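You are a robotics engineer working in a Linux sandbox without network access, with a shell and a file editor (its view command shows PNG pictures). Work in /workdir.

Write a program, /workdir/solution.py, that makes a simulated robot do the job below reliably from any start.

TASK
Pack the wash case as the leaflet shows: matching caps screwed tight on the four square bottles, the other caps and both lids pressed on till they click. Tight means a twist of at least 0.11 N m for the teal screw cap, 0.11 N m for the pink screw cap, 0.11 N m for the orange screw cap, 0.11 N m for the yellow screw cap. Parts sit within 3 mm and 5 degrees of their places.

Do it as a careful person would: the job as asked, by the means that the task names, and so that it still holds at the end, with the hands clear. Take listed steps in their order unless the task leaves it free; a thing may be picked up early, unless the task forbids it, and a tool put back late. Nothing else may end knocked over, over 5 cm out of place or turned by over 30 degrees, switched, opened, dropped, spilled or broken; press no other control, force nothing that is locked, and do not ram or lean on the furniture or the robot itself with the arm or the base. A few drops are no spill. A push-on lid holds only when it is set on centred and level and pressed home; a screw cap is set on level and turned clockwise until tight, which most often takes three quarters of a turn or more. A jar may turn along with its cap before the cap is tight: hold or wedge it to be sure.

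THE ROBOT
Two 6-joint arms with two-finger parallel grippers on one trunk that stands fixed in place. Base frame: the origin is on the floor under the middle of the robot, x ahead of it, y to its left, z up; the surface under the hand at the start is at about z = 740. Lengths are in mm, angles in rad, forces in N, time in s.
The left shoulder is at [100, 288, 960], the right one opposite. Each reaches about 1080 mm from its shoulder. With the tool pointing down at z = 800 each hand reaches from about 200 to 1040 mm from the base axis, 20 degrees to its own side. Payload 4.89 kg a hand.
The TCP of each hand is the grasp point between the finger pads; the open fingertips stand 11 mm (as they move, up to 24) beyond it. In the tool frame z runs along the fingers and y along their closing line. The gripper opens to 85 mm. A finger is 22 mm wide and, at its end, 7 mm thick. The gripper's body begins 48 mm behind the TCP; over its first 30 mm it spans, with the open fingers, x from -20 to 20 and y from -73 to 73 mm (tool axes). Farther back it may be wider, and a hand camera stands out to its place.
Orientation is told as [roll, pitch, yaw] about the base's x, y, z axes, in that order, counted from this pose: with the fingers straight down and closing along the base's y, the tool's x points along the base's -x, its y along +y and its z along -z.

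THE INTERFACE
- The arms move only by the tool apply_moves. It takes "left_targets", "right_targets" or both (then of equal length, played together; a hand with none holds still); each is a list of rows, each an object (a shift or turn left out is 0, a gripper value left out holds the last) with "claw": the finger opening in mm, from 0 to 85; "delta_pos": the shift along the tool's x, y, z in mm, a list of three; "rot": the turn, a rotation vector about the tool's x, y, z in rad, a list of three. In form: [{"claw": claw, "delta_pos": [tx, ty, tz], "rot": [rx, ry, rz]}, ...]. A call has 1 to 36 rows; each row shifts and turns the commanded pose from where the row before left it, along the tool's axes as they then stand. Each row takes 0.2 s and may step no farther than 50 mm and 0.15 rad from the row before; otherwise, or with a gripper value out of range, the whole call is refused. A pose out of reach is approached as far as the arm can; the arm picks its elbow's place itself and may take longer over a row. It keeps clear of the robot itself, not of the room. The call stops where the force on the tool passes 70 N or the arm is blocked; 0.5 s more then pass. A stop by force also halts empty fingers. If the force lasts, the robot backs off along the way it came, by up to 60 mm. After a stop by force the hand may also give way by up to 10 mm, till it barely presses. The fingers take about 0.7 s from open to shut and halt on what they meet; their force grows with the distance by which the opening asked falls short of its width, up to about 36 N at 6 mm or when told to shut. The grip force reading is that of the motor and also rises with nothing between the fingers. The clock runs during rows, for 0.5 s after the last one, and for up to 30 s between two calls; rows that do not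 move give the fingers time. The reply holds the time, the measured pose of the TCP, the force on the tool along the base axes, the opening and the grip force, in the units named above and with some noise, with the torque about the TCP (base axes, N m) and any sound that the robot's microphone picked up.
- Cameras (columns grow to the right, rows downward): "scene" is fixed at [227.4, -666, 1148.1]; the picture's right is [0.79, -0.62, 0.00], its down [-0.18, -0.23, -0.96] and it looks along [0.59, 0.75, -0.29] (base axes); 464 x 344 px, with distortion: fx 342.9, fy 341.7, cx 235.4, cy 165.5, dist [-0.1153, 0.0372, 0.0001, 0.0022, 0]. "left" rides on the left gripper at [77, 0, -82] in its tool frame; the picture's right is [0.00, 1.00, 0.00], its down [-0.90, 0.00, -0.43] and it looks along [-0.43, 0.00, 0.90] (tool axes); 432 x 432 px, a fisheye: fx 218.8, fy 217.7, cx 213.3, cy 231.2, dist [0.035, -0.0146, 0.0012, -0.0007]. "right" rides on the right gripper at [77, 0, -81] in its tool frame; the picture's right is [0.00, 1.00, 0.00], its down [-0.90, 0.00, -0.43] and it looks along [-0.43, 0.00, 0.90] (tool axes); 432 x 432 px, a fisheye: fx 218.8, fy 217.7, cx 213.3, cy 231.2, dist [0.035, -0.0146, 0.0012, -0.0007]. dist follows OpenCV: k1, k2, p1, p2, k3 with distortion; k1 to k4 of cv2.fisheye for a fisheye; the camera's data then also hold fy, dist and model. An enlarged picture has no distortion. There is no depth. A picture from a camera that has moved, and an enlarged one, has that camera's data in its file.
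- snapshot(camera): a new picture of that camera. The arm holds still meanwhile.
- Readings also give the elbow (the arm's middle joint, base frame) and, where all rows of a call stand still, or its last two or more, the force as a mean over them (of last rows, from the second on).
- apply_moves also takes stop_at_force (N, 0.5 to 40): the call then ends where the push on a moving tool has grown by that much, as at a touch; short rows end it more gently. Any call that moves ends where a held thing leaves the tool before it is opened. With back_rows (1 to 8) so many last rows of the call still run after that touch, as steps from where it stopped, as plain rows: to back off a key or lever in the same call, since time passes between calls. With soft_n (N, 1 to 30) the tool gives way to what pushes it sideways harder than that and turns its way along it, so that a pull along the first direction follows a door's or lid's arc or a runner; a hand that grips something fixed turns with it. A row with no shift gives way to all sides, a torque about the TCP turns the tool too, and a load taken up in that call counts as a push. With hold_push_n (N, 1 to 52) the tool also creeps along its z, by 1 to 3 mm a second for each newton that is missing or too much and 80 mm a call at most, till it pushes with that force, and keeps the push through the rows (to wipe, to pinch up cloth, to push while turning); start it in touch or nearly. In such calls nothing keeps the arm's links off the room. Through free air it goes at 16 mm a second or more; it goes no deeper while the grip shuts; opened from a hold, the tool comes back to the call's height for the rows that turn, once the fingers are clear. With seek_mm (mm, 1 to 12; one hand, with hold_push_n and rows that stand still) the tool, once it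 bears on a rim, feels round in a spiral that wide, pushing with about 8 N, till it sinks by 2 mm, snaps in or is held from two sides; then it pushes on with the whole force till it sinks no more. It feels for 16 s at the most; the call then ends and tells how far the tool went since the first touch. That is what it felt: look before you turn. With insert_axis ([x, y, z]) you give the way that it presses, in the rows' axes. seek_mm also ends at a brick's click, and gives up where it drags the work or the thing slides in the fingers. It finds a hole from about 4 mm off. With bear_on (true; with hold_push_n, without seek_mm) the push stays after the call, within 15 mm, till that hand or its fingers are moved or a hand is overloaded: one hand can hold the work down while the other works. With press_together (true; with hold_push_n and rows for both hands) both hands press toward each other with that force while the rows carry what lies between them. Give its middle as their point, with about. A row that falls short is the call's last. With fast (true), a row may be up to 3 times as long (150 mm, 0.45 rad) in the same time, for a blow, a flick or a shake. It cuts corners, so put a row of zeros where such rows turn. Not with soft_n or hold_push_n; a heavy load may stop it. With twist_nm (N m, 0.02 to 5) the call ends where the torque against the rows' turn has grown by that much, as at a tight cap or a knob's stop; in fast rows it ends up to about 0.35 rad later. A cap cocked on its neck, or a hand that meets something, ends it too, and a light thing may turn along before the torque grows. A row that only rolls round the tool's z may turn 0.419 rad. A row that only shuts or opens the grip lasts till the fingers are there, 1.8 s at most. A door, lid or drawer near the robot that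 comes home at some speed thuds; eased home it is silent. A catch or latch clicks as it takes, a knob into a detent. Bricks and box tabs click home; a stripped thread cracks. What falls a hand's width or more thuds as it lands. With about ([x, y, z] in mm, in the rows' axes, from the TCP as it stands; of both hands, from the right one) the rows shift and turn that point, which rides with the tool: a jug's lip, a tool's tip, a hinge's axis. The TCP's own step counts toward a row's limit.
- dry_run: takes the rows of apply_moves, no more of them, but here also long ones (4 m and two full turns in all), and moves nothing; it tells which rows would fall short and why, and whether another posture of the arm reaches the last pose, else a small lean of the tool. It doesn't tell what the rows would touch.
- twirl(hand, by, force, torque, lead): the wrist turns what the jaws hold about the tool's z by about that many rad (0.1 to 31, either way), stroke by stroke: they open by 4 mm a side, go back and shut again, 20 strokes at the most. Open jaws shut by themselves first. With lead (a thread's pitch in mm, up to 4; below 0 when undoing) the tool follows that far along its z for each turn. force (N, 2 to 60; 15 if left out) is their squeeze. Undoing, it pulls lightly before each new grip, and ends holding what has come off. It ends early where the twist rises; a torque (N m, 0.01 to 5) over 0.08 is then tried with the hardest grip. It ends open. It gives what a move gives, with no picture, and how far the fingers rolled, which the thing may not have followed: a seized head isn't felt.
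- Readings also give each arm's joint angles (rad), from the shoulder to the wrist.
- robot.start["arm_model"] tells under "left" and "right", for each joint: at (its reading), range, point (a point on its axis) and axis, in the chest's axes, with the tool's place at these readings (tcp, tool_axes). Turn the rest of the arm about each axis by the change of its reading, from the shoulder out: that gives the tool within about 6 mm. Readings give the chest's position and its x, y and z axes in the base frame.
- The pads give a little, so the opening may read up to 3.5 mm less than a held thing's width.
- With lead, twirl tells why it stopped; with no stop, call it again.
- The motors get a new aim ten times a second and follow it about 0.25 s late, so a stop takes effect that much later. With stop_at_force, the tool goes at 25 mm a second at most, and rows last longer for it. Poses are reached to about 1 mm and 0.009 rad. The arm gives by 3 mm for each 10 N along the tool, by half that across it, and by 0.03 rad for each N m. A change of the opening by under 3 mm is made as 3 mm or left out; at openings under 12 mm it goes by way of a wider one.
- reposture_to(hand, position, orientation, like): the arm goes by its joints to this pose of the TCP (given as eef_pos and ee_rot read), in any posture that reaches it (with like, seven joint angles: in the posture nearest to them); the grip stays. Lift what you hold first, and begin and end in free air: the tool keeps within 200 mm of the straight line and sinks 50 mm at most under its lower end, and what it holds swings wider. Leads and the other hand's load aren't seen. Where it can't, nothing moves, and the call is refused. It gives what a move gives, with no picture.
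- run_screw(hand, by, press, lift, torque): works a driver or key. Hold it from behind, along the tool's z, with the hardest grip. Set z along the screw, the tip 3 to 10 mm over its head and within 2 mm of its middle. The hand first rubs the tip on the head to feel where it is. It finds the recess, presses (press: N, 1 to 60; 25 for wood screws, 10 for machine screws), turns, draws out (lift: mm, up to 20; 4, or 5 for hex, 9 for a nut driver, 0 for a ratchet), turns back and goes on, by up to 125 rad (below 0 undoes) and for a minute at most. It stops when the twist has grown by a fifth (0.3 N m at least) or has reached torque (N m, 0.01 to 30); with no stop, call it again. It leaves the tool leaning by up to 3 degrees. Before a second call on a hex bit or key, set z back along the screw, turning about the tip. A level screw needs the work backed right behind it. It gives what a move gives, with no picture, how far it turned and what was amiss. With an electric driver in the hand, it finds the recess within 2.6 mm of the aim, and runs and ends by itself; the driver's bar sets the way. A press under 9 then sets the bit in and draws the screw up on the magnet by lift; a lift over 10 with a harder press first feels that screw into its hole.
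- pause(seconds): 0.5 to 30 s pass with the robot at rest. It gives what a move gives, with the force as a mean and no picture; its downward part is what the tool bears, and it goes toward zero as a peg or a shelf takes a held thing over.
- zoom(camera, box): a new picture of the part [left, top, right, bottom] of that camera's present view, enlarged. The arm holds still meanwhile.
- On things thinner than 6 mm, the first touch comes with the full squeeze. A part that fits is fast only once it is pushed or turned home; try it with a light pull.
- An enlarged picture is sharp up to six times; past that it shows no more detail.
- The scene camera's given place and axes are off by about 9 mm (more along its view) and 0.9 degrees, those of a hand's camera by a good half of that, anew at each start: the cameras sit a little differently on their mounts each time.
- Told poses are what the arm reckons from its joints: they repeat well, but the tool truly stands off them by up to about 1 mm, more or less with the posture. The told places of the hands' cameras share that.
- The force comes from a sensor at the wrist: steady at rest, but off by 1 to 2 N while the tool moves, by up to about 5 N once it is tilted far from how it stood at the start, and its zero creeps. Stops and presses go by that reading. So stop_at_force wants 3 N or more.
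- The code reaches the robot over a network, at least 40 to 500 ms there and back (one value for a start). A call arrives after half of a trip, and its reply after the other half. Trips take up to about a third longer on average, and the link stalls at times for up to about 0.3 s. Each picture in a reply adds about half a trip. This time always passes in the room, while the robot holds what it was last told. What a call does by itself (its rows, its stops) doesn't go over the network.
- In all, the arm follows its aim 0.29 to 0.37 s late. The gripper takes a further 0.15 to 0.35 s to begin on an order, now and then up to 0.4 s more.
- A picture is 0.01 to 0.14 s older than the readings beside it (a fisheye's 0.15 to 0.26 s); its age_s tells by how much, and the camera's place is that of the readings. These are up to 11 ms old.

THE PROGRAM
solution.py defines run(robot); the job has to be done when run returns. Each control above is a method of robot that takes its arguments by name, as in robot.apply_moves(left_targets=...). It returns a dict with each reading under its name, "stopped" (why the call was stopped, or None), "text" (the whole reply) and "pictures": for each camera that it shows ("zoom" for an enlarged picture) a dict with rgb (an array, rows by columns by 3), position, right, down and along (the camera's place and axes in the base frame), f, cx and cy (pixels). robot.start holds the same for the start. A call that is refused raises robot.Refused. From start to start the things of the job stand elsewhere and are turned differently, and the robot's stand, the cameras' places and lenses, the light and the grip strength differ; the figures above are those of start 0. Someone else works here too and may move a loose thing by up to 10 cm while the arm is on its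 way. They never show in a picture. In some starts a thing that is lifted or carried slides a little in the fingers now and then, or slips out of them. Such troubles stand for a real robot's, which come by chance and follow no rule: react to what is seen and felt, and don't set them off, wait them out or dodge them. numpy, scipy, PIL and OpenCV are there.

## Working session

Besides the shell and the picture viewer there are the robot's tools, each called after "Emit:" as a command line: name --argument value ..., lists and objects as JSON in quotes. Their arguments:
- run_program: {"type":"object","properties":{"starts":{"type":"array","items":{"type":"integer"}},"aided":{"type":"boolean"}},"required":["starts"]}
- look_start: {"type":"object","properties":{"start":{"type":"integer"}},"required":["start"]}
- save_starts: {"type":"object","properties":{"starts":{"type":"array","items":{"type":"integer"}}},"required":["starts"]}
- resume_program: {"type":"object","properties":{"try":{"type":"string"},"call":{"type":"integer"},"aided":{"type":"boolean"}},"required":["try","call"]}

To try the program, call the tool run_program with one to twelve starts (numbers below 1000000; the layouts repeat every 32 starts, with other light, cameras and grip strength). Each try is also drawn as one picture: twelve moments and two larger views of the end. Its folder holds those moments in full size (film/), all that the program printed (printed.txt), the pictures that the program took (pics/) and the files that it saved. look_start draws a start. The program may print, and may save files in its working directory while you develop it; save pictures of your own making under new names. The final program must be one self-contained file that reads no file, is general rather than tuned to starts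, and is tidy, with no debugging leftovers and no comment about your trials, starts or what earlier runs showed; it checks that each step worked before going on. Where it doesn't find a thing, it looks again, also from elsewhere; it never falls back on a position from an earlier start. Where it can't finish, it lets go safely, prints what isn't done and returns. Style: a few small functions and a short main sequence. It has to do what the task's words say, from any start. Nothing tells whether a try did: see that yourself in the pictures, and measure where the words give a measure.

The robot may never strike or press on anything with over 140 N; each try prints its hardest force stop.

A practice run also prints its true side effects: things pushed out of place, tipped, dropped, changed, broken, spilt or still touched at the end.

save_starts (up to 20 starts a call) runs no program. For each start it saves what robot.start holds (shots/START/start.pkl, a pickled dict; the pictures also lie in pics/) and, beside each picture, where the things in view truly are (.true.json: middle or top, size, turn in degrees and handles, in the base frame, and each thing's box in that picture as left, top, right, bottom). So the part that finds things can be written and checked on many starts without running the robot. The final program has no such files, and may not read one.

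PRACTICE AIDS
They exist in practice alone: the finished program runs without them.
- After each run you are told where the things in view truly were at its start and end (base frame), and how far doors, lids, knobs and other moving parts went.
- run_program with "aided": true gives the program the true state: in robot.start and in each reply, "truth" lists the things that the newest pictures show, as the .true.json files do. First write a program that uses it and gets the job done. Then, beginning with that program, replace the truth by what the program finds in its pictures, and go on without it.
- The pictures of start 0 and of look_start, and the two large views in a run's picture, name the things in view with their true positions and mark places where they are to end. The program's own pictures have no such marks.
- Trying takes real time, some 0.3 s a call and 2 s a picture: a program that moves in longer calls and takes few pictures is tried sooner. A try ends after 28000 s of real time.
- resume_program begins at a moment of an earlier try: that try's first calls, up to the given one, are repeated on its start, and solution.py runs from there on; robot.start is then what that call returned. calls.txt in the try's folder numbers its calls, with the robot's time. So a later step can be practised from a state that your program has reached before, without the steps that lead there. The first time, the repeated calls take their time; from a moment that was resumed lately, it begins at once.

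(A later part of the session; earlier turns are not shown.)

```bash
cd /workdir && cat src/a_shapes.py src/b_vision.py
```

```text
"""Packs the wash case in the order of its leaflet.

The hand cameras are calibrated on the case, every thing is found by its colour and shape, and each part
is then picked, checked in the fingers and set home under force guard. Lengths are in mm, angles in rad.
"""
import re
from contextlib import suppress
from functools import lru_cache
from itertools import product

import cv2
import numpy as np
from numpy.linalg import inv, norm
from scipy.optimize import differential_evolution
from scipy.spatial import ConvexHull
from scipy.spatial.transform import Rotation

TABLE = 740.0
FLOOR, FOAM = 6.0, 28.0  # heights of the pockets' floor and of the foam's top over the table
PI = np.pi


class Trouble(Exception):
    """A step did not work."""


# ---------------------------------------------------------------- geometry

def pose(at=(0, 0, 0), yaw=0.0, pitch=0.0, roll=0.0):
    matrix = np.eye(4)
    matrix[:3, :3] = Rotation.from_euler('xyz', [roll, pitch, yaw]).as_matrix()
    matrix[:3, 3] = at
    return matrix


def nudge(step):
    """The pose of a shift and a rotation vector."""
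    matrix = pose(step[:3])
    matrix[:3, :3] = Rotation.from_rotvec(step[3:]).as_matrix()
    return matrix


def raised(matrix, by):
    return pose((0, 0, by)) @ matrix


def moved(matrix, points):
    return np.asarray(points, float) @ matrix[:3, :3].T + matrix[:3, 3]


def unit(vectors):
    return vectors / norm(vectors, axis=-1, keepdims=True)


def wrapped(angle):
    return (angle + PI) % (2 * PI) - PI


def lattice(low, high, spacing):
    """Points that fill a box, no farther apart than spacing."""
    axes = [np.linspace(a, b, int(np.ceil(abs(b - a) / spacing)) + 1) for a, b in zip(low, high)]
    return np.array(list(product(*axes)))


def along(ring, spacing):
    """Evenly spaced points on a closed polygon, and its direction at each."""
    sides = np.roll(ring, -1, 0) - ring
    lengths = norm(sides, axis=1)
    ends = np.cumsum(lengths)
    way = np.arange(spacing / 2, ends[-1], spacing)
    side = np.searchsorted(ends, way)
    direction = unit(sides[side])
    return ring[side] + direction * (way - ends[side] + lengths[side])[:, None], direction


class Piece:
    """A convex solid of one colour; 'pale' is white or grey without a sharp outline, None is clear or unknown."""

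    def __init__(self, colour, corners):
        self.colour, self.corners = colour, np.array(corners, float)
        self.planes = np.unique(ConvexHull(self.corners).equations.round(5), axis=0)

    def distance(self, points):
        return (points @ self.planes[:, :3].T + self.planes[:, 3]).max(-1)

    def entry(self, eye, points):
        """The share of the way from eye to each point at which the line enters the piece; inf if never."""
        slope = (points - eye) @ self.planes[:, :3].T + 1e-9
        share = -(eye @ self.planes[:, :3].T + self.planes[:, 3]) / slope
        enter = np.where(slope < 0, share, 0).max(-1)
        return np.where(enter < np.where(slope > 0, share, np.inf).min(-1), enter, np.inf)

    def outline(self, eye, spacing):
        """Points of the silhouette seen from eye, and its direction (the piece lies to the left)."""
        sight = self.corners - eye
        ahead = unit(sight.mean(0))
        right = unit(np.cross(ahead, np.eye(3)[np.argmin(abs(ahead))]))
        flat = sight @ np.c_[right, np.cross(right, ahead)] / (sight @ ahead)[:, None]
        return along(self.corners[cv2.convexHull(np.float32(1000 * flat), returnPoints=False).ravel()], spacing)

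    def rim(self, eye, spacing):
        """The same for the half of an end's rim that is not part of the silhouette."""
        heights = self.corners[:, 2]
        ring = self.corners[heights == heights.max()] if eye[2] > 0 else self.corners[heights == heights.min()][::-1]
        points, directions = along(ring, spacing)
        near = (np.cross(directions, (0, 0, np.sign(eye[2]))) * (eye - points)).sum(1) > 0
        return points[near], directions[near]


def circle(z, radius):
    return [(radius * np.cos(a), radius * np.sin(a), z) for a in np.linspace(0, 2 * PI, 36, endpoint=False)]


def oblong(z, x, y, cut=0.01):
    quarter = [(x, y - cut), (x - cut, y), (cut - x, y), (-x, y - cut)]
    return [(sign * a, sign * b, z) for sign in (1, -1) for a, b in quarter]


def rod(colour, *levels):
    """A round piece from (z, radius) levels."""
    return Piece(colour, [corner for level in levels for corner in circle(*level)])


def block(colour, *levels):
    """A square piece from (z, half length, half width, corner cut) levels."""
    return Piece(colour, [corner for level in levels for corner in oblong(*level)])


def box(colour, low, high):
    return Piece(colour, list(product(*zip(low, high))))


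# ---------------------------------------------------------------- the things of the job

class Thing:
    """Convex pieces that stand on z = 0 of their own frame; the first is the one to look for and to grip."""

    def __init__(self, name, pieces, repeats=1):
        self.name, self.pieces, self.colour = name, pieces, pieces[0].colour
        self.opaque, self.outlined = pieces, [piece for piece in pieces if piece.colour not in (None, 'pale')]
        self.repeats = repeats  # how often it looks the same in a full turn; 0 if it is round
        self.corners = np.vstack([piece.corners for piece in pieces])
        self.height = self.corners[:, 2].max()
        self.middle = (self.corners.min(0) + self.corners.max(0)) / 2
        self.radius = norm(self.corners - self.middle, axis=1).max()
        self.pale = self.colour == 'white' and self.radius < 50
        self.pose = None

    @property
    def centre(self):
        return moved(self.pose, self.middle)

    def distance(self, points):
        local = moved(inv(self.pose), points)
        return np.min([piece.distance(local) for piece in self.pieces], 0)

    def entry(self, eye, points, colour=None):
        back = inv(self.pose)
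        eye, points = moved(back, eye), moved(back, points)
        shares = [piece.entry(eye, points) for piece in self.opaque if colour in (None, piece.colour)]
        return np.min(shares + [np.full(len(points), np.inf)], 0)

    def edges(self, eye, spacing):
        """(colour, points, directions) of the outlines seen from eye, all in the thing's own frame.

        White sides take on the colour of the table, so a white part is also known by its rims.
        """
        rims = [piece for piece in self.pieces if piece.colour == 'white'] if self.pale else []
        return ([(piece.colour, *piece.outline(eye, spacing)) for piece in self.outlined]
                + [(piece.colour, *piece.rim(eye, spacing)) for piece in rims])

    def probes(self, rest):
        """(x, y, z, colour, weight): its colours from above in a pose of rest, and a ring that lacks them."""
        corners, back = moved(rest, self.corners), inv(rest)
        ground = lattice((*corners.min(0)[:2] - 12, 0), (*corners.max(0)[:2] + 12, 0), 4 if self.radius < 200 else 8)
        pieces = [piece for piece in self.pieces if piece.colour]
        tops = np.array([500 * (1 - piece.entry(moved(back, ground + (0, 0, 500)), moved(back, ground)))
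                         for piece in pieces])
        inside = np.flatnonzero(np.isfinite(tops.max(0)))
        apart = norm(ground[:, None] - ground[inside], axis=2)
        ring = np.flatnonzero((apart.min(1) > 6) & (apart.min(1) < 13))
        low = moved(rest, self.pieces[0].corners)[:, 2].min() + 8
        probes = []
        for cells, models, weight in (inside, inside, 0.5), (ring, inside[apart[ring].argmin(1)], -0.5):
            for (x, y, _), top in zip(ground[cells], tops[:, models].T):
                probes += [(x, y, top.max() - 2, pieces[top.argmax()].colour, weight / len(cells)),
                           (x, y, top.max() - 2 if self.radius > 200 else low, self.colour, weight / len(cells))]
        return [(x, y, z, 'pale' if self.pale else colour, weight) for x, y, z, colour, weight in probes]


class Part(Thing):
    """A thing to pack: where it goes in the case, how it is fixed there and how low the fingertips may reach."""

    def __init__(self, name, pieces, repeats, place, fixing, tips, host=None):
        super().__init__(name, pieces, repeats)
        self.place, self.fixing, self.tips, self.host = pose(place), fixing, tips, host
        self.hollow, self.facing_known = host is not None, True
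        self.brought = self.packed = False  # it has been carried toward the case; it is fast in its place
        self.doubted = []  # places where a close look did not show it
        self.tried = []  # poses in which a hand has gone for it
        self.guesses = []  # poses between which a close look has yet to decide
        self.solid = np.vstack([piece.corners for piece in pieces if piece.colour])  # what the fingers close on
        self.seam = 0  # the height of a bright line round it, if it has one


POCKETS = {'teal': (-87, 30, 17.5, 17.5), 'pink': (-29, 30, 17.5, 17.5), 'orange': (29, 30, 17.5, 17.5),
           'yellow': (87, 30, 17.5, 17.5), 'spray': (-98, -32, 14.5), 'pot': (-42, -32, 19.5),
           'brush': (10, -32, 11.5), 'balm': (52, -32, 10), 'soap': (97, -32, 13.5, 21.5)}
BOTTLES = {'teal': 'shampoo', 'pink': 'conditioner', 'orange': 'shower gel', 'yellow': 'lotion'}


class Case(Thing):
    """The case is seen by its foam: the outer edge, the pockets and the colour marks."""

    def __init__(self):
        super().__init__('wash case', [block('white', (0, 128, 66), (FOAM - 0.1, 128, 66))])
        holes = list(POCKETS.values()) + [(POCKETS[colour][0], 6, 14, 3.5) for colour in BOTTLES]
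        self.rings = [np.array(oblong(FOAM, 124, 62))] + [
            np.array((circle if len(size) == 1 else oblong)(FOAM, *size))[::-1] + (x, y, 0) for x, y, *size in holes]

    def edges(self, eye, spacing):
        """The outer edge is left out where the foam's side, of the same white, faces the eye."""
        (points, directions), *holes = (along(ring, 2 * spacing) for ring in self.rings)
        far = (np.cross(directions, (0, 0, 1)) * (eye - points)).sum(1) < 0
        return [('white', *map(np.vstack, zip((points[far], directions[far]), *holes)))]

    def probes(self, rest):
        points = lattice((-136, -72, FOAM), (136, 72, FOAM), 8)
        within = [[cv2.pointPolygonTest(np.float32(ring[:, :2]), tuple(point[:2]), False) > 0 for ring in self.rings]
                  for point in points]
        foam = np.array([inside[0] and not any(inside[1:]) for inside in within])
        return ([(*point, 'white', 1 / foam.sum() if on else -1 / (~foam).sum()) for point, on in zip(points, foam)]
                + [(POCKETS[colour][0], 6, FOAM, colour, 0.1) for colour in BOTTLES])


def parts_in_order():
    """The parts in the order of the leaflet."""
    def standing(name, pocket, repeats, tips, *pieces):
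        return Part(name, pieces, repeats, (*POCKETS[pocket][:2], FLOOR), 'pocket', tips)

    def cap(name, host, seat, fixing, tips, piece):
        return Part(name, [piece], 0, host.place[:3, 3] + (0, 0, seat), fixing, tips, host)

    def bottle(colour):
        body = block(colour, (0, 16.2, 16.2, 2.4), (0.6, 16.8, 16.8, 2.6), (56.2, 16.8, 16.8, 2.6), (60, 12.8, 12.8))
        neck = rod(colour, (60, 7.8), (70.8, 7.8), (72, 6.9))
        labels = [box('pale', (-x, -y, 23.5), (x, y, 54)) for x, y in ((16.85, 13.4), (13.4, 16.85))]
        return standing(f'{BOTTLES[colour]} bottle', colour, 4, 32, body, neck, *labels,
                        rod('white', (72, 5.8), (72.2, 5.8)))

    bottles = [bottle(colour) for colour in BOTTLES]
    screw_caps = [cap(f'{host.colour} screw cap', host, 60, 'screw', 3,
                      rod(host.colour, (0, 12.5), (2, 12.8), (15.8, 12.8), (17.8, 12.1))) for host in bottles]
    brush = standing('toothbrush', 'brush', 0, 26, rod('green', (0, 10), (1, 10.9), (45.5, 10.9), (46.5, 9.8)),
                     rod('green', (46.5, 7.8), (53, 7.8)), rod('pale', (53, 5), (90, 5)))
    pot = standing('cream pot', 'pot', 0, 24, rod('white', (0, 18.2), (1, 19), (35.5, 19)),
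                   rod('white', (35.5, 16), (42.4, 16), (43.4, 15.1)), rod('wood', (43.4, 13.8), (43.5, 13.8)))
    spray = standing('spray bottle', 'spray', 0, 30, rod('purple', (0, 13), (1, 13.9), (53, 13.9), (54, 12.8)),
                     rod('pale', (54, 10.4), (62, 10.4)), rod('white', (62, 10.4), (63, 9.6)),
                     rod('pale', (63, 6), (74.5, 6)))
    soap = standing('soap case', 'soap', 2, 32,
                    block('blue', (0, 11, 19, 1), (2, 12.9, 20.8, 1.8), (55.5, 12.9, 20.8, 1.8), (58, 10.3, 18.2, 0.5)))
    soap.seam = 35.9
    balm = standing('lip balm', 'balm', 0, 35,
                    rod('red', (11.6, 9.4), (60.6, 9.4), (61.6, 8.4)), rod('pale', (0, 9.4), (11.6, 9.4)))
    push_caps = [cap('green tube cap', brush, 46, 'snap', 14, rod('green', (0, 11), (48.3, 11))),
                 cap('white pot lid', pot, 36, 'snap', 3, rod('white', (0, 19.5), (14.9, 19.5))),
                 cap('purple spray cap', spray, 54, 'snap', 5, rod('purple', (0, 13.8), (25.5, 13.8)))]
    handle = block('blue', (91.3, 7.7, 38.6, 1), (115, 7.7, 38.6, 1), (116.5, 6.2, 38.2, 0.5))
    lid = Part('clear lid', [handle, block(None, (0, 66, 128), (91.3, 66, 128))], 2, (0, 0, 18), 'snap', 95)
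    lid.place, lid.opaque = lid.place @ pose(yaw=PI / 2), [handle]
    return bottles + screw_caps + [brush, pot, spray, soap, balm] + push_caps + [lid]


def leaflet():
    """It leans back at 60 degrees from its foot line; only its lower half is looked for."""
    def sheet(colour, length):
        return Piece(colour, [(0.5 * up + thick, y, 0.866 * up)
                              for up in (0, length) for y in (-210, 210) for thick in (0, 3)])
    return Thing('leaflet', [sheet('white', 150), sheet(None, 297)])


def fingertip(opening):
    """How far the fingertips stand beyond the TCP."""
    return np.sqrt(57.15 ** 2 - (opening / 2 - 4.9) ** 2) - 32.3


def gripper_boxes(opening):
    """The pads, fingers, knuckles, links and palm as (low, high) corners in the tool's frame."""
    half, tip = opening / 2, fingertip(opening)
    finger = [((-11, half, tip - 38), (11, half + 7, tip)),
              ((-8, half + 7, tip - 38), (8, half + 13, tip - 6)),
              ((-14, half + 2, tip - 46), (14, half + 16, tip - 38)),
              ((-14, half + 2, tip - 58), (14, half + 32, tip - 44)),
              ((-20, 10, -85), (20, max(half + 30, 66), tip - 58))]
    both = [(np.multiply(low, (1, side, 1)), np.multiply(high, (1, side, 1)))
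            for low, high in finger for side in (1, -1)]
    return both + [((-20, -24, -85), (20, 24, -48))]


@lru_cache(None)
def gripper_pieces(opening):
    return [box(None, low, high) for low, high in gripper_boxes(opening)]


# ---------------------------------------------------------------- seeing

# log(red / green) and log(blue / green) of each colour, less those of the table's wood
HUES = {'wood': (0, 0), 'white': (-0.1, 0.22), 'teal': (-1.05, 0.2), 'pink': (0.5, 0.48), 'orange': (0.44, -0.72),
< truncated lines 310-344 >
...return np.clip(5 * strength - 1.5, 0, 1) * np.clip(10 * agreement - 8, 0, 1)


class View:
    """A picture, with the camera that took it and the gripper as it stood."""

    def __init__(self, picture, camera, tool, opening):
        self.picture, self.camera = picture, camera
        self.rgb = cv2.GaussianBlur(np.float32(picture['rgb']), (0, 0), 0.8)
        self.told = told_pose(picture)
        self.opening = round(opening)
        self.gripper = Thing('gripper', gripper_pieces(self.opening))
        self.gripper.pose = tool

    @property
    def pose(self):
        return self.told @ self.camera.mount

    @property
    def eye(self):
        return self.pose[:3, 3]

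    def project(self, points):
        return pixels(self.picture, moved(inv(self.pose), points))

    def shows(self, points, margin=3):
        spots, size = self.project(points), len(self.rgb)
        inside = (spots.min(-1) > margin) & (spots.max(-1) < size - 1 - margin)
        if self.picture.get('model') == 'fisheye':
            inside &= norm(spots - (self.picture['cx'], self.picture['cy']), axis=-1) < 0.55 * size
        return inside

    def sample(self, points, image=None):
        """The image (the picture if none is given) at a two-dimensional array of points in space."""
        spots = np.float32(self.project(points))
        return cv2.remap(self.rgb if image is None else image, spots, None, cv2.INTER_LINEAR)

    def colours(self):
        """The likeness to each colour, and how much paler each white or wooden pixel is than its surroundings."""
        shares = self.camera.likeness(self.rgb)
        change = hue(self.rgb) - hue(np.float32(cv2.medianBlur(np.uint8(self.rgb), 71)))
        pale = np.clip(change @ np.float32([-2, 4, 2]) - 0.2, 0, 1) * shares[..., :2].sum(-1)
        return np.dstack([shares, pale])

    def unmasked(self):
        """1 for the pixels of a whole picture that show the room, 0 for the gripper and the lens's rim."""
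        size = len(self.rgb)
        mask = np.zeros((size, size), np.uint8)
        cv2.circle(mask, (int(self.picture['cx']), int(self.picture['cy'])), int(0.55 * size), 1, -1)
        for low, high in gripper_boxes(self.opening):
            spots = self.project(moved(self.gripper.pose, lattice(low, high, 8)))
            cv2.fillConvexPoly(mask, cv2.convexHull(np.int32(spots)), 0)
        return np.float32(cv2.erode(mask, np.ones((7, 7), np.uint8)))


def told_pose(picture):
    told = pose(picture['position'])
    told[:3, :3] = Rotation.from_matrix(np.c_[picture['right'], picture['down'], picture['along']]).as_matrix()
    return told


def pixels(picture, local):
    """Where points, given in the camera's own axes, lie in a picture."""
    if picture.get('model') == 'fisheye':
        off = np.hypot(local[..., 0], local[..., 1]) + 1e-9
        angle = np.minimum(np.arctan2(off, local[..., 2]), 1.5)
        scale = angle * np.polyval([*picture['dist'][::-1], 1], angle ** 2) / off
    else:
        scale = 1 / np.maximum(local[..., 2], 1)
    focal = picture['f'], picture.get('fy', picture['f'])
    return local[..., :2] * scale[..., None] * focal + (picture['cx'], picture['cy'])


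def learn_wood(views):
    """The middle colour of the table in the given pictures of one camera."""
    ground = lattice((450, -300, TABLE), (880, 520, TABLE), 10)[None]
    seen = [hue(view.sample(ground))[view.sample(ground, view.unmasked()) > 0.99] for view in views]
    views[0].camera.wood = np.median(np.vstack(seen), 0)


class TopView:
    """Maps of the colours at each height over the table, as the mean of several whole pictures."""
    CELL, LAYER = 4, 6

    def __init__(self, views):
        self.views, self.maps = views, {}
        self.xs, self.ys = np.arange(300, 1240, self.CELL), np.arange(-560, 680, self.CELL)
        self.masks = [view.unmasked() for view in views]
        self.images = [view.colours() for view in views]

    def ground(self, z):
        return np.stack(np.broadcast_arrays(self.xs[:, None], self.ys, TABLE + z), -1)

    def at(self, z):
        layer = round(z / self.LAYER)
        if layer not in self.maps:
            points, total, weights = self.ground(layer * self.LAYER), 0, 0.02
            for view, mask, image in zip(self.views, self.masks, self.images):
                weight = np.float32(view.sample(points, mask) * unit(view.eye - points)[..., 2] ** 3)[..., None]
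                total, weights = total + weight * view.sample(points, image), weights + weight
            self.maps[layer] = total / weights
        return self.maps[layer]

    def match(self, probes, yaw):
        """How well the probes fit at each cell when they are turned by yaw."""
        kernels, cos, sin = {}, np.cos(yaw), np.sin(yaw)
        half = int(max(np.hypot(x, y) for x, y, *_ in probes) / self.CELL) + 1
        for x, y, z, colour, weight in probes:
            kernel = kernels.setdefault((round(z / self.LAYER), colour), np.zeros((2 * half + 1,) * 2, np.float32))
            kernel[half + round((x * cos - y * sin) / self.CELL), half + round((x * sin + y * cos) / self.CELL)] += weight
        return sum(cv2.filter2D(self.at(layer * self.LAYER)[..., CHANNEL[colour]], -1, kernel)
                   for (layer, colour), kernel in kernels.items())

    def rings(self, piece, rest):
        """How well edges of any colour follow the rim of a round piece that stands on each cell."""
        radius, _, z = moved(rest, piece.corners).max(0)
        points, total, weights = cv2.resize(self.ground(z), None, fx=2, fy=2), 0, 0.02
        for view, mask in zip(self.views, self.masks):
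            image = hue(view.sample(points)) * np.float32((1, 1, 0.4))
            twice = ((cv2.Sobel(image, -1, 0, 1) + 1j * cv2.Sobel(image, -1, 1, 0)) ** 2).sum(-1)
            weight = view.sample(points, mask) * unit(view.eye - points)[..., 2] ** 3
            total, weights = total + weight * twice / (abs(twice) + 0.01), weights + weight
        spots = np.arange(-12, 13) * self.CELL / 2
        spots = spots[:, None] + 1j * spots
        kernel, edges = np.exp(2j * np.angle(spots) - (abs(spots) - radius) ** 2 / 2), total / weights
        score = cv2.filter2D(edges.real, -1, kernel.real) + cv2.filter2D(edges.imag, -1, kernel.imag)
        return score.reshape(len(self.xs), 2, -1, 2).max((1, 3)) / abs(kernel).sum()

    def candidates(self, thing, rest, yaws, prior):
        """The scores and poses of the thing's best fits in a pose of rest, best first; prior adds to each cell's."""
        probes = thing.probes(rest)
        scores = np.array([self.match(probes, yaw) + prior for yaw in yaws])
        if thing.pale and abs(rest[2, 2]) > 0.9:
            scores += np.mean([self.rings(piece, rest) for piece in thing.pieces], 0) - 0.3
        while scores.max() > 0.1:
            turn, row, column = np.unravel_index(scores.argmax(), scores.shape)
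            yield scores.max(), pose((self.xs[row], self.ys[column], TABLE), yaws[turn]) @ rest
            scores[:, max(row - 6, 0):row + 7, max(column - 6, 0):column + 7] = -1

    def footprint(self, things, margin):
        """The cells that lie under the things or within margin of them."""
        cells = np.zeros((len(self.xs), len(self.ys)), np.uint8)
        for thing in things:
            spots = (moved(thing.pose, thing.corners)[:, 1::-1] - (self.ys[0], self.xs[0])) / self.CELL
            cv2.fillConvexPoly(cells, cv2.convexHull(np.int32(spots.round())), 1)
        return cv2.distanceTransform(1 - cells, cv2.DIST_L2, 3) <= margin / self.CELL

    def tabletop(self):
        """The cells that have wood around them."""
        return cv2.GaussianBlur(self.at(0)[..., CHANNEL['wood']], (0, 0), 7) > 0.2


def table_edge(views):
    """The y of the table's left edge, or None if the pictures show none; and how far they show the table."""
    ys = np.arange(540, 820)
    points = np.stack(np.broadcast_arrays(np.arange(480, 880, 4)[:, None], ys, TABLE), -1)
    seen = np.vstack([view.sample(points, view.unmasked()) > 0.99 for view in views])
    hues = np.ma.array(np.vstack([hue(view.sample(points)) for view in views]), mask=~np.dstack([seen] * 3))
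    shown = seen[:, 8:].sum(0) > 25
    change = norm(np.ma.median(hues[:, 8:] - hues[:, :-8], 0).filled(0) * (1, 1, 0.4), axis=1) * shown
    return (ys[np.argmax(change > 0.12) + 8] if change.max() > 0.12 else None), ys[shown.sum()]


def visible_edges(view, thing, others):
    """The thing's outlines that the view should show, as (colour, points, directions) in the base frame."""
    eye = view.eye
    spacing = max(1.5, 3 * norm(thing.centre - eye) / view.picture['f'])
    near = [other for other in others
            if norm(np.cross(other.centre - eye, unit(thing.centre - eye))) < other.radius + 1.5 * thing.radius]
    for colour, points, directions in thing.edges(moved(inv(thing.pose), eye), spacing):
        points, directions = moved(thing.pose, points), directions @ thing.pose[:3, :3].T
        beside = points + unit(np.cross(points - eye, directions))
        seen = view.shows(points)
        if not isinstance(thing, Case):
            seen &= thing.entry(eye, beside) > 0.99
        for other in near + [view.gripper]:
            seen &= np.minimum(other.entry(eye, beside), other.entry(eye, 2 * points - beside)) > 0.995
        for other in near + [thing] if colour != 'white' else []:
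            seen &= np.isinf(other.entry(eye, beside, colour))  # no edge shows against the same colour
        if seen.any():
            yield colour, points[seen], directions[seen]


def nearest_edges(view, colour, points, directions, reach):
    """How far outward of each point the picture shows an edge with that colour inside, and how clearly."""
    outward = unit(np.cross(points - view.eye, directions))
    pixel = norm(points.mean(0) - view.eye) / view.picture['f']
    step = max(reach / 12, pixel / 2, 0.12)
    offsets = np.arange(-20, 21) * step
    lines = points[:, None] + offsets[:, None] * outward[:, None]
    profile = np.mean([view.sample(lines + side * max(1.5 * pixel, 0.5) * directions[:, None]) for side in (-1, 0, 1)], 0)
    means = sum(profile[:, i:i + 38] for i in range(4)) / 4
    deep, inner, outer, offsets = means[:, :30], means[:, 3:33], means[:, 7:37], offsets[7:37] - step / 2
    contrast = norm((hue(inner) - hue(outer)) * (1, 1, 0.4), axis=-1)
    clarity = np.minimum(contrast, 0.8) ** 0.5 * contrast ** 0.25 * view.camera.might_be(colour, deep)
    peak = (clarity * np.exp(-(offsets / max(reach, 2 * pixel)) ** 2 / 2)).argmax(1)
    rows = np.arange(len(points))
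    rise = ((inner - outer) * (inner - outer)[rows, peak][:, None]).sum(-1)
    rise *= abs(np.arange(30) - peak[:, None]) <= 4
    rise = np.maximum(rise - rise.max(1, keepdims=True) / 2, 1e-9)
    return outward, rise @ offsets / rise.sum(1), np.clip(clarity[rows, peak] / 0.15 - 0.5, 0, 1), pixel


def slopes(frame, points, normals):
    """How points move along their normals with a small shift and turn in the axes of frame."""
    points, normals = moved(inv(frame), points), normals @ frame[:3, :3]
    return np.c_[normals, np.cross(points, normals)]


def fit(thing, views, slack, others=(), reach=5.0, axes=np.eye(4), calibrate=False):
    """Moves the thing's pose onto its edges in the views and returns the share of its outline that is seen there.

    slack: how far it may be off, as three shifts and three turns about its centre along the given axes.
    With calibrate, the camera's mounting error is fitted too.
    """
    frame = axes.copy()
    frame[:3, 3] = thing.centre
    start, mount, error, share = inv(frame) @ thing.pose, views[0].camera.mount, np.zeros(12), 0.0
    spread = np.r_[slack, np.multiply(MOUNT_SLACK, 1 if calibrate else 1e-6)]
    for reach in np.geomspace(reach, 1, 3 + int(np.log2(reach))):
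        rows, misses, weights, hits = [], [], [], []
        for view in views:
            for colour, points, directions in visible_edges(view, thing, others):
                outward, miss, clear, pixel = nearest_edges(view, colour, points, directions, reach)
                rows.append(np.c_[slopes(frame, points, outward), -slopes(view.pose, points, outward)])
                misses.append(miss)
                weights.append(np.c_[clear / (0.2 + 2 * pixel), np.full(len(miss), max(reach / 3, 0.6 * pixel))])
                hits.append(clear * (abs(miss) < 0.4 + pixel))
        if sum(map(len, misses)) < 12:
            return 0.0
        rows, misses, (weight, scale) = np.vstack(rows) * spread, np.concatenate(misses), np.vstack(weights).T
        step = np.zeros(12)
        for _ in range(4):
            trust = weight ** 2 / (1 + ((misses - rows @ step) / scale) ** 2)
            step = np.linalg.solve(rows.T * trust @ rows + np.eye(12), rows.T * trust @ misses - error / spread)
        error, share = error + step * spread, np.concatenate(hits).mean()
        thing.pose = frame @ nudge(error[:6]) @ start
        if calibrate:
            views[0].camera.mount = mount @ nudge(error[6:])
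    return share


def hollowness(view, cap, z):
    """How much darker than its rim the middle of the cap's end at z is: near 0 for a closed end."""
    radius = cap.corners[:, 0].max()
    rim, middle = np.log(view.sample(moved(cap.pose, [circle(z, radius - 1.4), circle(z, radius - 5)])).sum(-1))
    return np.quantile(rim - middle, 0.75)


def resemblance(view, part, others):
    """A function that tells how well the picture bears out the part's colours in the pose that it then has."""
    rays = 2 * (part.centre + lattice((-70, -70, 0), (70, 70, 0), 2.5)) - view.eye
    rays = rays[view.shows(rays) & np.all([np.isinf(other.entry(view.eye, rays, part.colour)) | part.pale
                                           for other in others], 0)]
    if not len(rays):
        return lambda: 0
    rgb, hidden = view.sample(rays[None])[0], np.min([other.entry(view.eye, rays) for other in (*others, view.gripper)], 0)
    colours = sorted({piece.colour for piece in part.opaque})
    gains = [view.camera.likeness(rgb)[:, CHANNEL['white']] - view.camera.might_be(part.colour, rgb) if colour == 'pale'
             else 2 * view.camera.might_be(colour, rgb) - 1 for colour in colours]

    def score():
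        hits = np.array([part.entry(view.eye, rays, colour) for colour in colours])
        return np.choose(hits.argmin(0), gains) @ (hits.min(0) < hidden)
    return score


def seam(view, part):
    """How clearly the picture shows a thin bright line round the part where it has its seam."""
    ring = moved(part.pose, along(np.array(oblong(part.seam, *part.corners.max(0)[:2])), 1)[0])
    lines = ring + np.linspace(-3, 3, 13)[:, None, None] * part.pose[:3, 2]
    seen = (part.entry(view.eye, ring) > 0.995) & view.shows(ring)
    profile = np.log(view.sample(lines).sum(-1) + 1) @ seen / max(seen.sum(), 10)
    return (2 * profile[3:-3] - profile[:-6] - profile[6:]).max()
```

```bash
cd /workdir && sed -n 1,48p src/b_vision.py; cat src/c_plan.py src/d_arm.py
```

```text
# ---------------------------------------------------------------- seeing

# log(red / green) and log(blue / green) of each colour, less those of the table's wood
HUES = {'wood': (0, 0), 'white': (-0.1, 0.22), 'teal': (-1.05, 0.2), 'pink': (0.5, 0.48), 'orange': (0.44, -0.72),
        'yellow': (0.03, -0.9), 'purple': (0.2, 0.88), 'green': (-0.6, -0.42), 'red': (0.8, 0.0),
        'blue': (-0.38, 0.46)}
CHANNEL = {colour: index for index, colour in enumerate([*HUES, 'pale'])}
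MOUNT_SLACK = (3, 3, 6, 0.006, 0.006, 0.006)


def hue(rgb):
    logs = np.log(rgb + 2)
    return np.stack([logs[..., 0] - logs[..., 1], logs[..., 2] - logs[..., 1], logs[..., 1]], -1)


class Camera:
    """What is learnt about a hand's camera: its mounting error, and how the table's wood looks to it."""

    def __init__(self):
        self.mount, self.wood, self.calibrated = np.eye(4), np.zeros(3), False

    def likeness(self, rgb):
        """How much each pixel is of each colour of HUES, from 0 to 1."""
        seen = np.float32(hue(rgb) - self.wood)
        hues = np.float32(list(HUES.values()))
        fit = (seen[..., :2] @ hues.T - (hues ** 2).sum(1) / 2) / 0.01
        odds = np.exp(fit - fit.max(-1, keepdims=True))
        shares = odds / odds.sum(-1, keepdims=True)
        shares[..., CHANNEL['white']] *= np.clip((seen[..., 2] + 1.3) / 0.5, 0, 1)
        return shares

    def might_be(self, colour, rgb):
        """The same for one colour, but lenient: in the shade colours fade and take on the table's."""
        if colour in ('white', 'wood'):
            shares = self.likeness(rgb)
            return 0.6 * shares[..., :2].sum(-1) + 0.4 * shares[..., CHANNEL[colour]]
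        seen, full = (hue(rgb) - self.wood)[..., :2], np.array(HUES[colour])
        strength, agreement = seen @ full / (full @ full), unit(seen + 1e-9) @ unit(full)
        return np.clip(5 * strength - 1.5, 0, 1) * np.clip(10 * agreement - 8, 0, 1)


class View:
    """A picture, with the camera that took it and the gripper as it stood."""

    def __init__(self, picture, camera, tool, opening):
        self.picture, self.camera = picture, camera


# ---------------------------------------------------------------- reach and clearance

DOWN = np.diag([-1.0, 1, -1, 1])  # the tool's axes at zero roll, pitch and yaw
SAFE = TABLE + 120  # nothing but the leaflet stands as high
SIDES = {'left': 1, 'right': -1}
CAMERA, LENS = (81, 0, -99, 1), (77, 0, -82, 1)  # the middle and the lens of a hand's camera in the tool's frame
MOST_TILT = 0.92


def posture(side, tools):
    """For poses of a tool: the arm's heading, its stretch, its last joint's angle and points in wrist and forearm."""
    sign, fingers, back = SIDES[side], tools[:, :3, 2], -tools[:, :3, 0]
    shoulder, wrist = np.array([60, 420 * sign, 960]), tools[:, :3, 3] - 242 * fingers
    x, y, _ = (wrist - shoulder).T
    heading = np.arctan2(y, x) + sign * np.arcsin(134 / np.maximum(np.hypot(x, y), 134))
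    across = np.c_[-np.sin(heading), np.cos(heading), 0 * heading]
    link = unit(np.cross(fingers, across))
    bend = wrist - 100 * link + 127 * sign * across
    roll = np.arctan2((np.cross(back, link) * fingers).sum(1), (link * back).sum(1))
    stretch, inward = norm(bend - shoulder, axis=1), unit(shoulder - bend)
    rise = np.arccos(np.clip((392 ** 2 + stretch ** 2 - 425 ** 2) / (2 * 392 * stretch), -1, 1))[:, None]
    forearm = np.cos(rise) * inward + np.sin(rise) * np.cross(across, inward)
    points = ([wrist + way * fingers for way in (-20, 30, 75, 112)] + [wrist - way * link for way in (55, 125)]
              + [bend - 70 * sign * across]
              + [bend + a * forearm + b * np.cross(across, forearm) + c * across
                 for a, b, c in product((-25, 35, 100, 170), (-25, 25), (-22, 22))])
    return heading, stretch, roll, np.stack(points, 1)


@lru_cache(None)
def hand_spheres(opening):
    """Centres and radii, in the tool's frame, that cover the gripper, its camera and the box behind it."""
    points = np.vstack([lattice(low, high, 11 if index < 4 else 20)
                        for index, (low, high) in enumerate(gripper_boxes(opening))])
    balls = np.array([(*CAMERA[:3], 22), (52, 0, -116, 10), (-42, 0, -101, 28), (0, 0, -88, 18)])
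    return np.vstack([points, balls[:, :3]]), np.r_[np.zeros(len(points)), balls[:, 3]]


def hand_points(tools, opening):
    return tools[:, None, :3, 3] + hand_spheres(round(opening))[0] @ tools[:, :3, :3].transpose(0, 2, 1)


def clearance(points, radii, things):
    """The least gap, up to 20, between each row of spheres and the things."""
    radii = np.broadcast_to(radii, points.shape[:2])
    gaps = np.full(radii.shape, 20.0)
    for thing in things:
        near = norm(points - thing.centre, axis=-1) < thing.radius + radii + 20
        gaps[near] = np.minimum(gaps[near], thing.distance(points[near]) - radii[near])
    return gaps.min(1)


def room(side, tools, opening, things):
    """The least gap between the things and the hand, wrist and forearm for each pose of the tool."""
    wrist = posture(side, tools)[3]
    radii = np.r_[hand_spheres(round(opening))[1], np.full(wrist.shape[1], 50)]
    return clearance(np.hstack([hand_points(tools, opening), wrist]), radii, things)


def hindrance(tools, point, things):
    """How much the things stand in the camera's line of sight to the point, for each pose of the tool."""
    sights = np.linspace(point, (tools @ LENS)[:, :3], 16, axis=1)[:, 2:]
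    return np.clip(15 - clearance(sights, 0, things), 0, 30) / 5


def strain(side, tools):
    """How awkward each pose of the tool is for the arm: inf if it is out of reach."""
    _, stretch, roll, _ = posture(side, tools)
    able = (stretch < 808) & (stretch > 260) & (abs(roll) < 2.9) & (SIDES[side] * tools[:, 1, 3] > -260)
    tilt = np.arccos(np.minimum(-tools[:, 2, 2], 1))
    return np.where(able, np.maximum(stretch - 740, 0) / 30 + 0.2 * abs(roll) + 4 * tilt, np.inf)


def effort(side, tools, opening, things, ground=()):
    """The strain plus a price for nearness to the things; the ground only must not be touched."""
    cost = strain(side, tools)
    able = np.isfinite(cost)
    gap, height = (room(side, tools[able], opening, group) for group in (things, ground))
    cost[able] += np.where((gap > 2) & (height > 0.5), (20 - gap) ** 2 / 60, np.inf)
    return cost


def coordinates(side, tool):
    """A tool's x, y, z, its lean about x and y, and its yaw, counted the way round that the last joint goes."""
    lean = Rotation.align_vectors([tool[:3, 2]], [(0, 0, -1)])[0]
    yaw = (lean.inv() * Rotation.from_matrix((tool @ DOWN)[:3, :3])).as_rotvec()[2]
    (heading,), _, (roll,), _ = posture(side, tool[None])
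    return np.r_[tool[:3, 3], lean.as_rotvec()[:2], heading + roll + wrapped(yaw - heading - roll)]


def tool_at(point):
    """The pose of a tool with these coordinates."""
    return nudge((*point[:5], 0)) @ pose(yaw=point[5]) @ DOWN


def between(side, start, goal, shift=45, turn=0.13):
    """Poses of a tool from start to goal, in steps no longer than shift and turn."""
    start, goal = coordinates(side, start), coordinates(side, goal)
    way = goal - start
    steps = max(norm(way[:3]) / shift, (norm(way[3:5]) + abs(way[5])) / turn, 1)
    return np.array([tool_at(point) for point in np.linspace(start, goal, int(np.ceil(steps)) + 1)])


def at_height(tool, z):
    return raised(tool, z - tool[2, 3])


def overhead(tool, load=None, least=25):
    """The pose above a tool's at which its fingers, and the points of its load, pass over all on the table."""
    lowest = moved(tool, [(11, 0, 24), (-11, 0, 24)] if load is None else load)[:, 2].min()
    return raised(tool, max(SAFE - lowest, least))


def route(side, start, goal, opening, things, load=None):
    """Waypoints from start to goal: up, across and down; as low and as direct as the things allow."""
    def gaps(tools):
        carried = 20 if load is None else clearance(np.array([moved(tool, load) for tool in tools]), 0, things)
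        return np.minimum(room(side, tools, opening, things), carried)

    tightest = min(gaps(np.array([start, goal]))) - 1
    detours = None, (-100, 0), (0, -100), (-250, -100)  # away from the leaflet and the wall
    for least, lift, detour in product((10, tightest), range(0, 200, 20), detours):
        way = [at_height(end, max(end[2, 3], min(start[2, 3], goal[2, 3]) + lift)) for end in (start, goal)]
        if detour:
            way.insert(1, pose((*detour, 0)) @ tool_at((coordinates(side, way[0]) + coordinates(side, way[1])) / 2))
        tools = np.vstack([between(side, a, b, 15, 0.1)[1:] for a, b in zip(way, way[1:])])
        if np.isfinite(strain(side, tools)).all() and min(gaps(tools)) > least:
            return way + [goal]
    raise Trouble('there is no clear way for the arm')


# ---------------------------------------------------------------- choosing grips

def resting(part, up):
    """The part's pose at rest on z = 0 with its middle over the origin and its own direction up pointing up."""
    rest = np.eye(4)
    rest[:3, :3] = Rotation.align_vectors([(0, 0, 1)], [up])[0].as_matrix()
    return pose((*-moved(rest, part.middle)[:2], -moved(rest, part.corners)[:, 2].min())) @ rest


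def width(part, grip):
    return np.ptp(part.solid @ grip[:3, 1])


def best_up(grip):
    """The part's direction that is to point up when it is set down from that grip: its top, a side or its foot."""
    fingers, least = grip[:3, 2], np.cos(MOST_TILT)
    if -fingers[2] > least or norm(fingers[:2]) < least:
        return np.array([0, 0, -np.sign(fingers[2])])
    return -unit(fingers * (1, 1, 0))


def grips(part, now, cramped=False):
    """The tool's poses in the frame of a part that rests with its direction now pointing up.

    A lying part in a cramped place may also be gripped off its middle, by its ends or with the hand leaning sideways.
    """
    body, lying = part.pieces[0].corners, abs(now[2]) < 0.95
    if part.repeats:
        yaws, slant = np.arange(0, 2 * PI, PI / part.repeats if lying else PI / 2), 0.55
    else:
        yaws, slant = np.arange(24) * PI / 12 + lying * np.arctan2(now[1], now[0]), 0.3
    middles = (body.min(0) + body.max(0)) / 2 + np.outer((0, -0.3, 0.3)[:1 + 2 * (lying and cramped)], (0, 0, np.ptp(body[:, 2])))
    ways = list(product(middles, np.arange(-12, 12) * PI / 12, [0]))
    if part.hollow or cramped:
        ways += product([part.middle], [0], (-PI / 2, PI / 2))
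    for yaw, (middle, pitch, roll) in product(yaws, ways):
        grip = pose(middle, yaw, pitch, roll) @ DOWN
        fingers, closing, up, across = grip[:3, 2], grip[:3, 1], best_up(grip), width(part, grip)
        if -fingers @ now < np.cos(MOST_TILT) or abs(closing @ now) > (slant if cramped else 0.2) or across > 65:
            continue
        grip = grip @ pose((0, 0, 10 - fingertip(across)))
        for direction, spare in (now, 2), (up, part.tips if up[2] > 0.9 else 2):
            tips = moved(grip, lattice((-11, -across / 2 - 10, 0), (11, across / 2 + 10, 0), 99) + (0, 0, fingertip(across)))
            square = direction - closing * (closing @ direction)
            grip[:3, 3] += square * max((part.corners @ direction).min() + spare - (tips @ direction).min(), 0) / (square @ direction)
        yield grip


def reaching(side, tools, opening, things, ground, load=None):
    """The effort of going down to each pose of the tool from above."""
    above = np.array([overhead(tool, load) for tool in tools])
    cost = effort(side, tools, opening, things, ground)
    for stage in (tools + above) / 2, above:
        able = np.isfinite(cost)
        cost[able] = np.maximum(cost[able], effort(side, stage[able], opening, things, ground))
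    camera = (tools @ CAMERA)[:, 2] - TABLE
    return np.where(camera > 36, cost + 3 * np.maximum(-tools[:, 2, 0], 0), np.inf)  # the camera is best on top


def turned(target, repeats):
    """The poses that do as well as the target for a part that looks the same so often in a turn."""
    return [pose(target[:3, 3], yaw) @ pose(-target[:3, 3]) @ target
            for yaw in np.linspace(0, 2 * PI, repeats or 24, endpoint=False)]


# ---------------------------------------------------------------- the arms

class Arm:
    """One arm with its latest readings, its camera and the part that it holds."""

    def __init__(self, robot, side):
        self.robot, self.side, self.camera = robot, side, Camera()
        self.load, self.grip = None, None  # the grip is the tool's pose in the frame of the load
        self.clicked = False
        self.read(robot.start)
        self.lens = robot.start['pictures'][side]
        self.lens_pose = inv(self.pose) @ told_pose(self.lens)
        self.rest = pose((350, 400, 1050) if side == 'left' else (400, -500, 1050)) @ DOWN

    def read(self, reply):
        self.stand(pose(reply[f'{self.side}_eef_pos'], *reply[f'{self.side}_ee_rot'][::-1]) @ DOWN)
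        self.opening = reply[f'{self.side}_width']
        self.clicked |= bool(re.search('heard.*(snap|click)', reply['text']))
        self.force, self.moment = (np.array(reply[f'{self.side}_{name}']) for name in ('contact_force', 'moment'))
        return reply['stopped']

    def stand(self, tool):
        self.pose = tool
        if self.load:
            self.load.pose = tool @ inv(self.grip)

    def carried(self):
        """Points of the load in the tool's frame."""
        return self.load and moved(inv(self.grip), lattice(self.load.corners.min(0), self.load.corners.max(0), 20))

    def play(self, rows, **options):
        """Runs rows and returns why they were stopped, if they were."""
        for first in range(0, len(rows), 36):
            stopped = self.read(self.robot.apply_moves(**{f'{self.side}_targets': rows[first:first + 36]}, **options))
            if stopped and 'left the tool' in stopped:
                self.load = None
                raise Trouble('the part slipped out of the fingers')
            if stopped:
                return stopped
        return None

    def rows(self, *waypoints, shift=45, opening=None):
        """Rows through the waypoints that come to rest at each."""
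        rows = []
        for start, goal in zip((self.pose, *waypoints), waypoints):
            tools = between(self.side, start, goal, shift)
            if np.abs(start - goal).max() > 1e-6:
                rows += [{'delta_pos': step[:3, 3].tolist(), 'rot': Rotation.from_matrix(step[:3, :3]).as_rotvec().tolist()}
                         for step in inv(tools[:-1]) @ tools[1:]] + [{}, {}]
        return [row if opening is None else {**row, 'claw': float(min(opening, 85))} for row in rows]

    def move(self, *waypoints, **options):
        """Moves through free air."""
        stopped = self.play(self.rows(*waypoints, **options))
        if stopped or norm(self.pose[:3, 3] - waypoints[-1][:3, 3]) > 15:
            raise Trouble(f'the {self.side} arm did not get there: {stopped or "out of reach"}')

    def feel(self, goal, force=6, shift=5):
        """Moves slowly and tells whether something was touched."""
        return bool(self.play(self.rows(goal, shift=shift), stop_at_force=force))

    def lower(self, goal):
        if self.feel(goal, shift=10):
            raise Trouble('something is in the way')

    def claw(self, opening):
        self.play([{'claw': float(min(opening, 85))}])

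    def view(self, picture):
        self.stand(told_pose(picture) @ inv(self.lens_pose))
        return View(picture, self.camera, self.pose, self.opening)

    def snapshot(self):
        return self.view(self.robot.snapshot(camera=self.side)['pictures'][self.side])

    def zoom(self, points):
        """An enlarged picture of the points, as far as the camera shows them."""
        size = len(self.lens['rgb'])
        spots = pixels(self.lens, moved(inv(self.pose @ self.lens_pose @ self.camera.mount), points)).clip(0, size)
        half = np.clip(np.ptp(spots, axis=0).max() / 2 + 10, 36, 140)
        middle = np.clip((spots.min(0) + spots.max(0)) / 2, half, size - half)
        reply = self.robot.zoom(camera=self.side, box=[int(edge) for edge in np.r_[middle - half, middle + half]])
        return self.view(reply['pictures']['zoom'])
```

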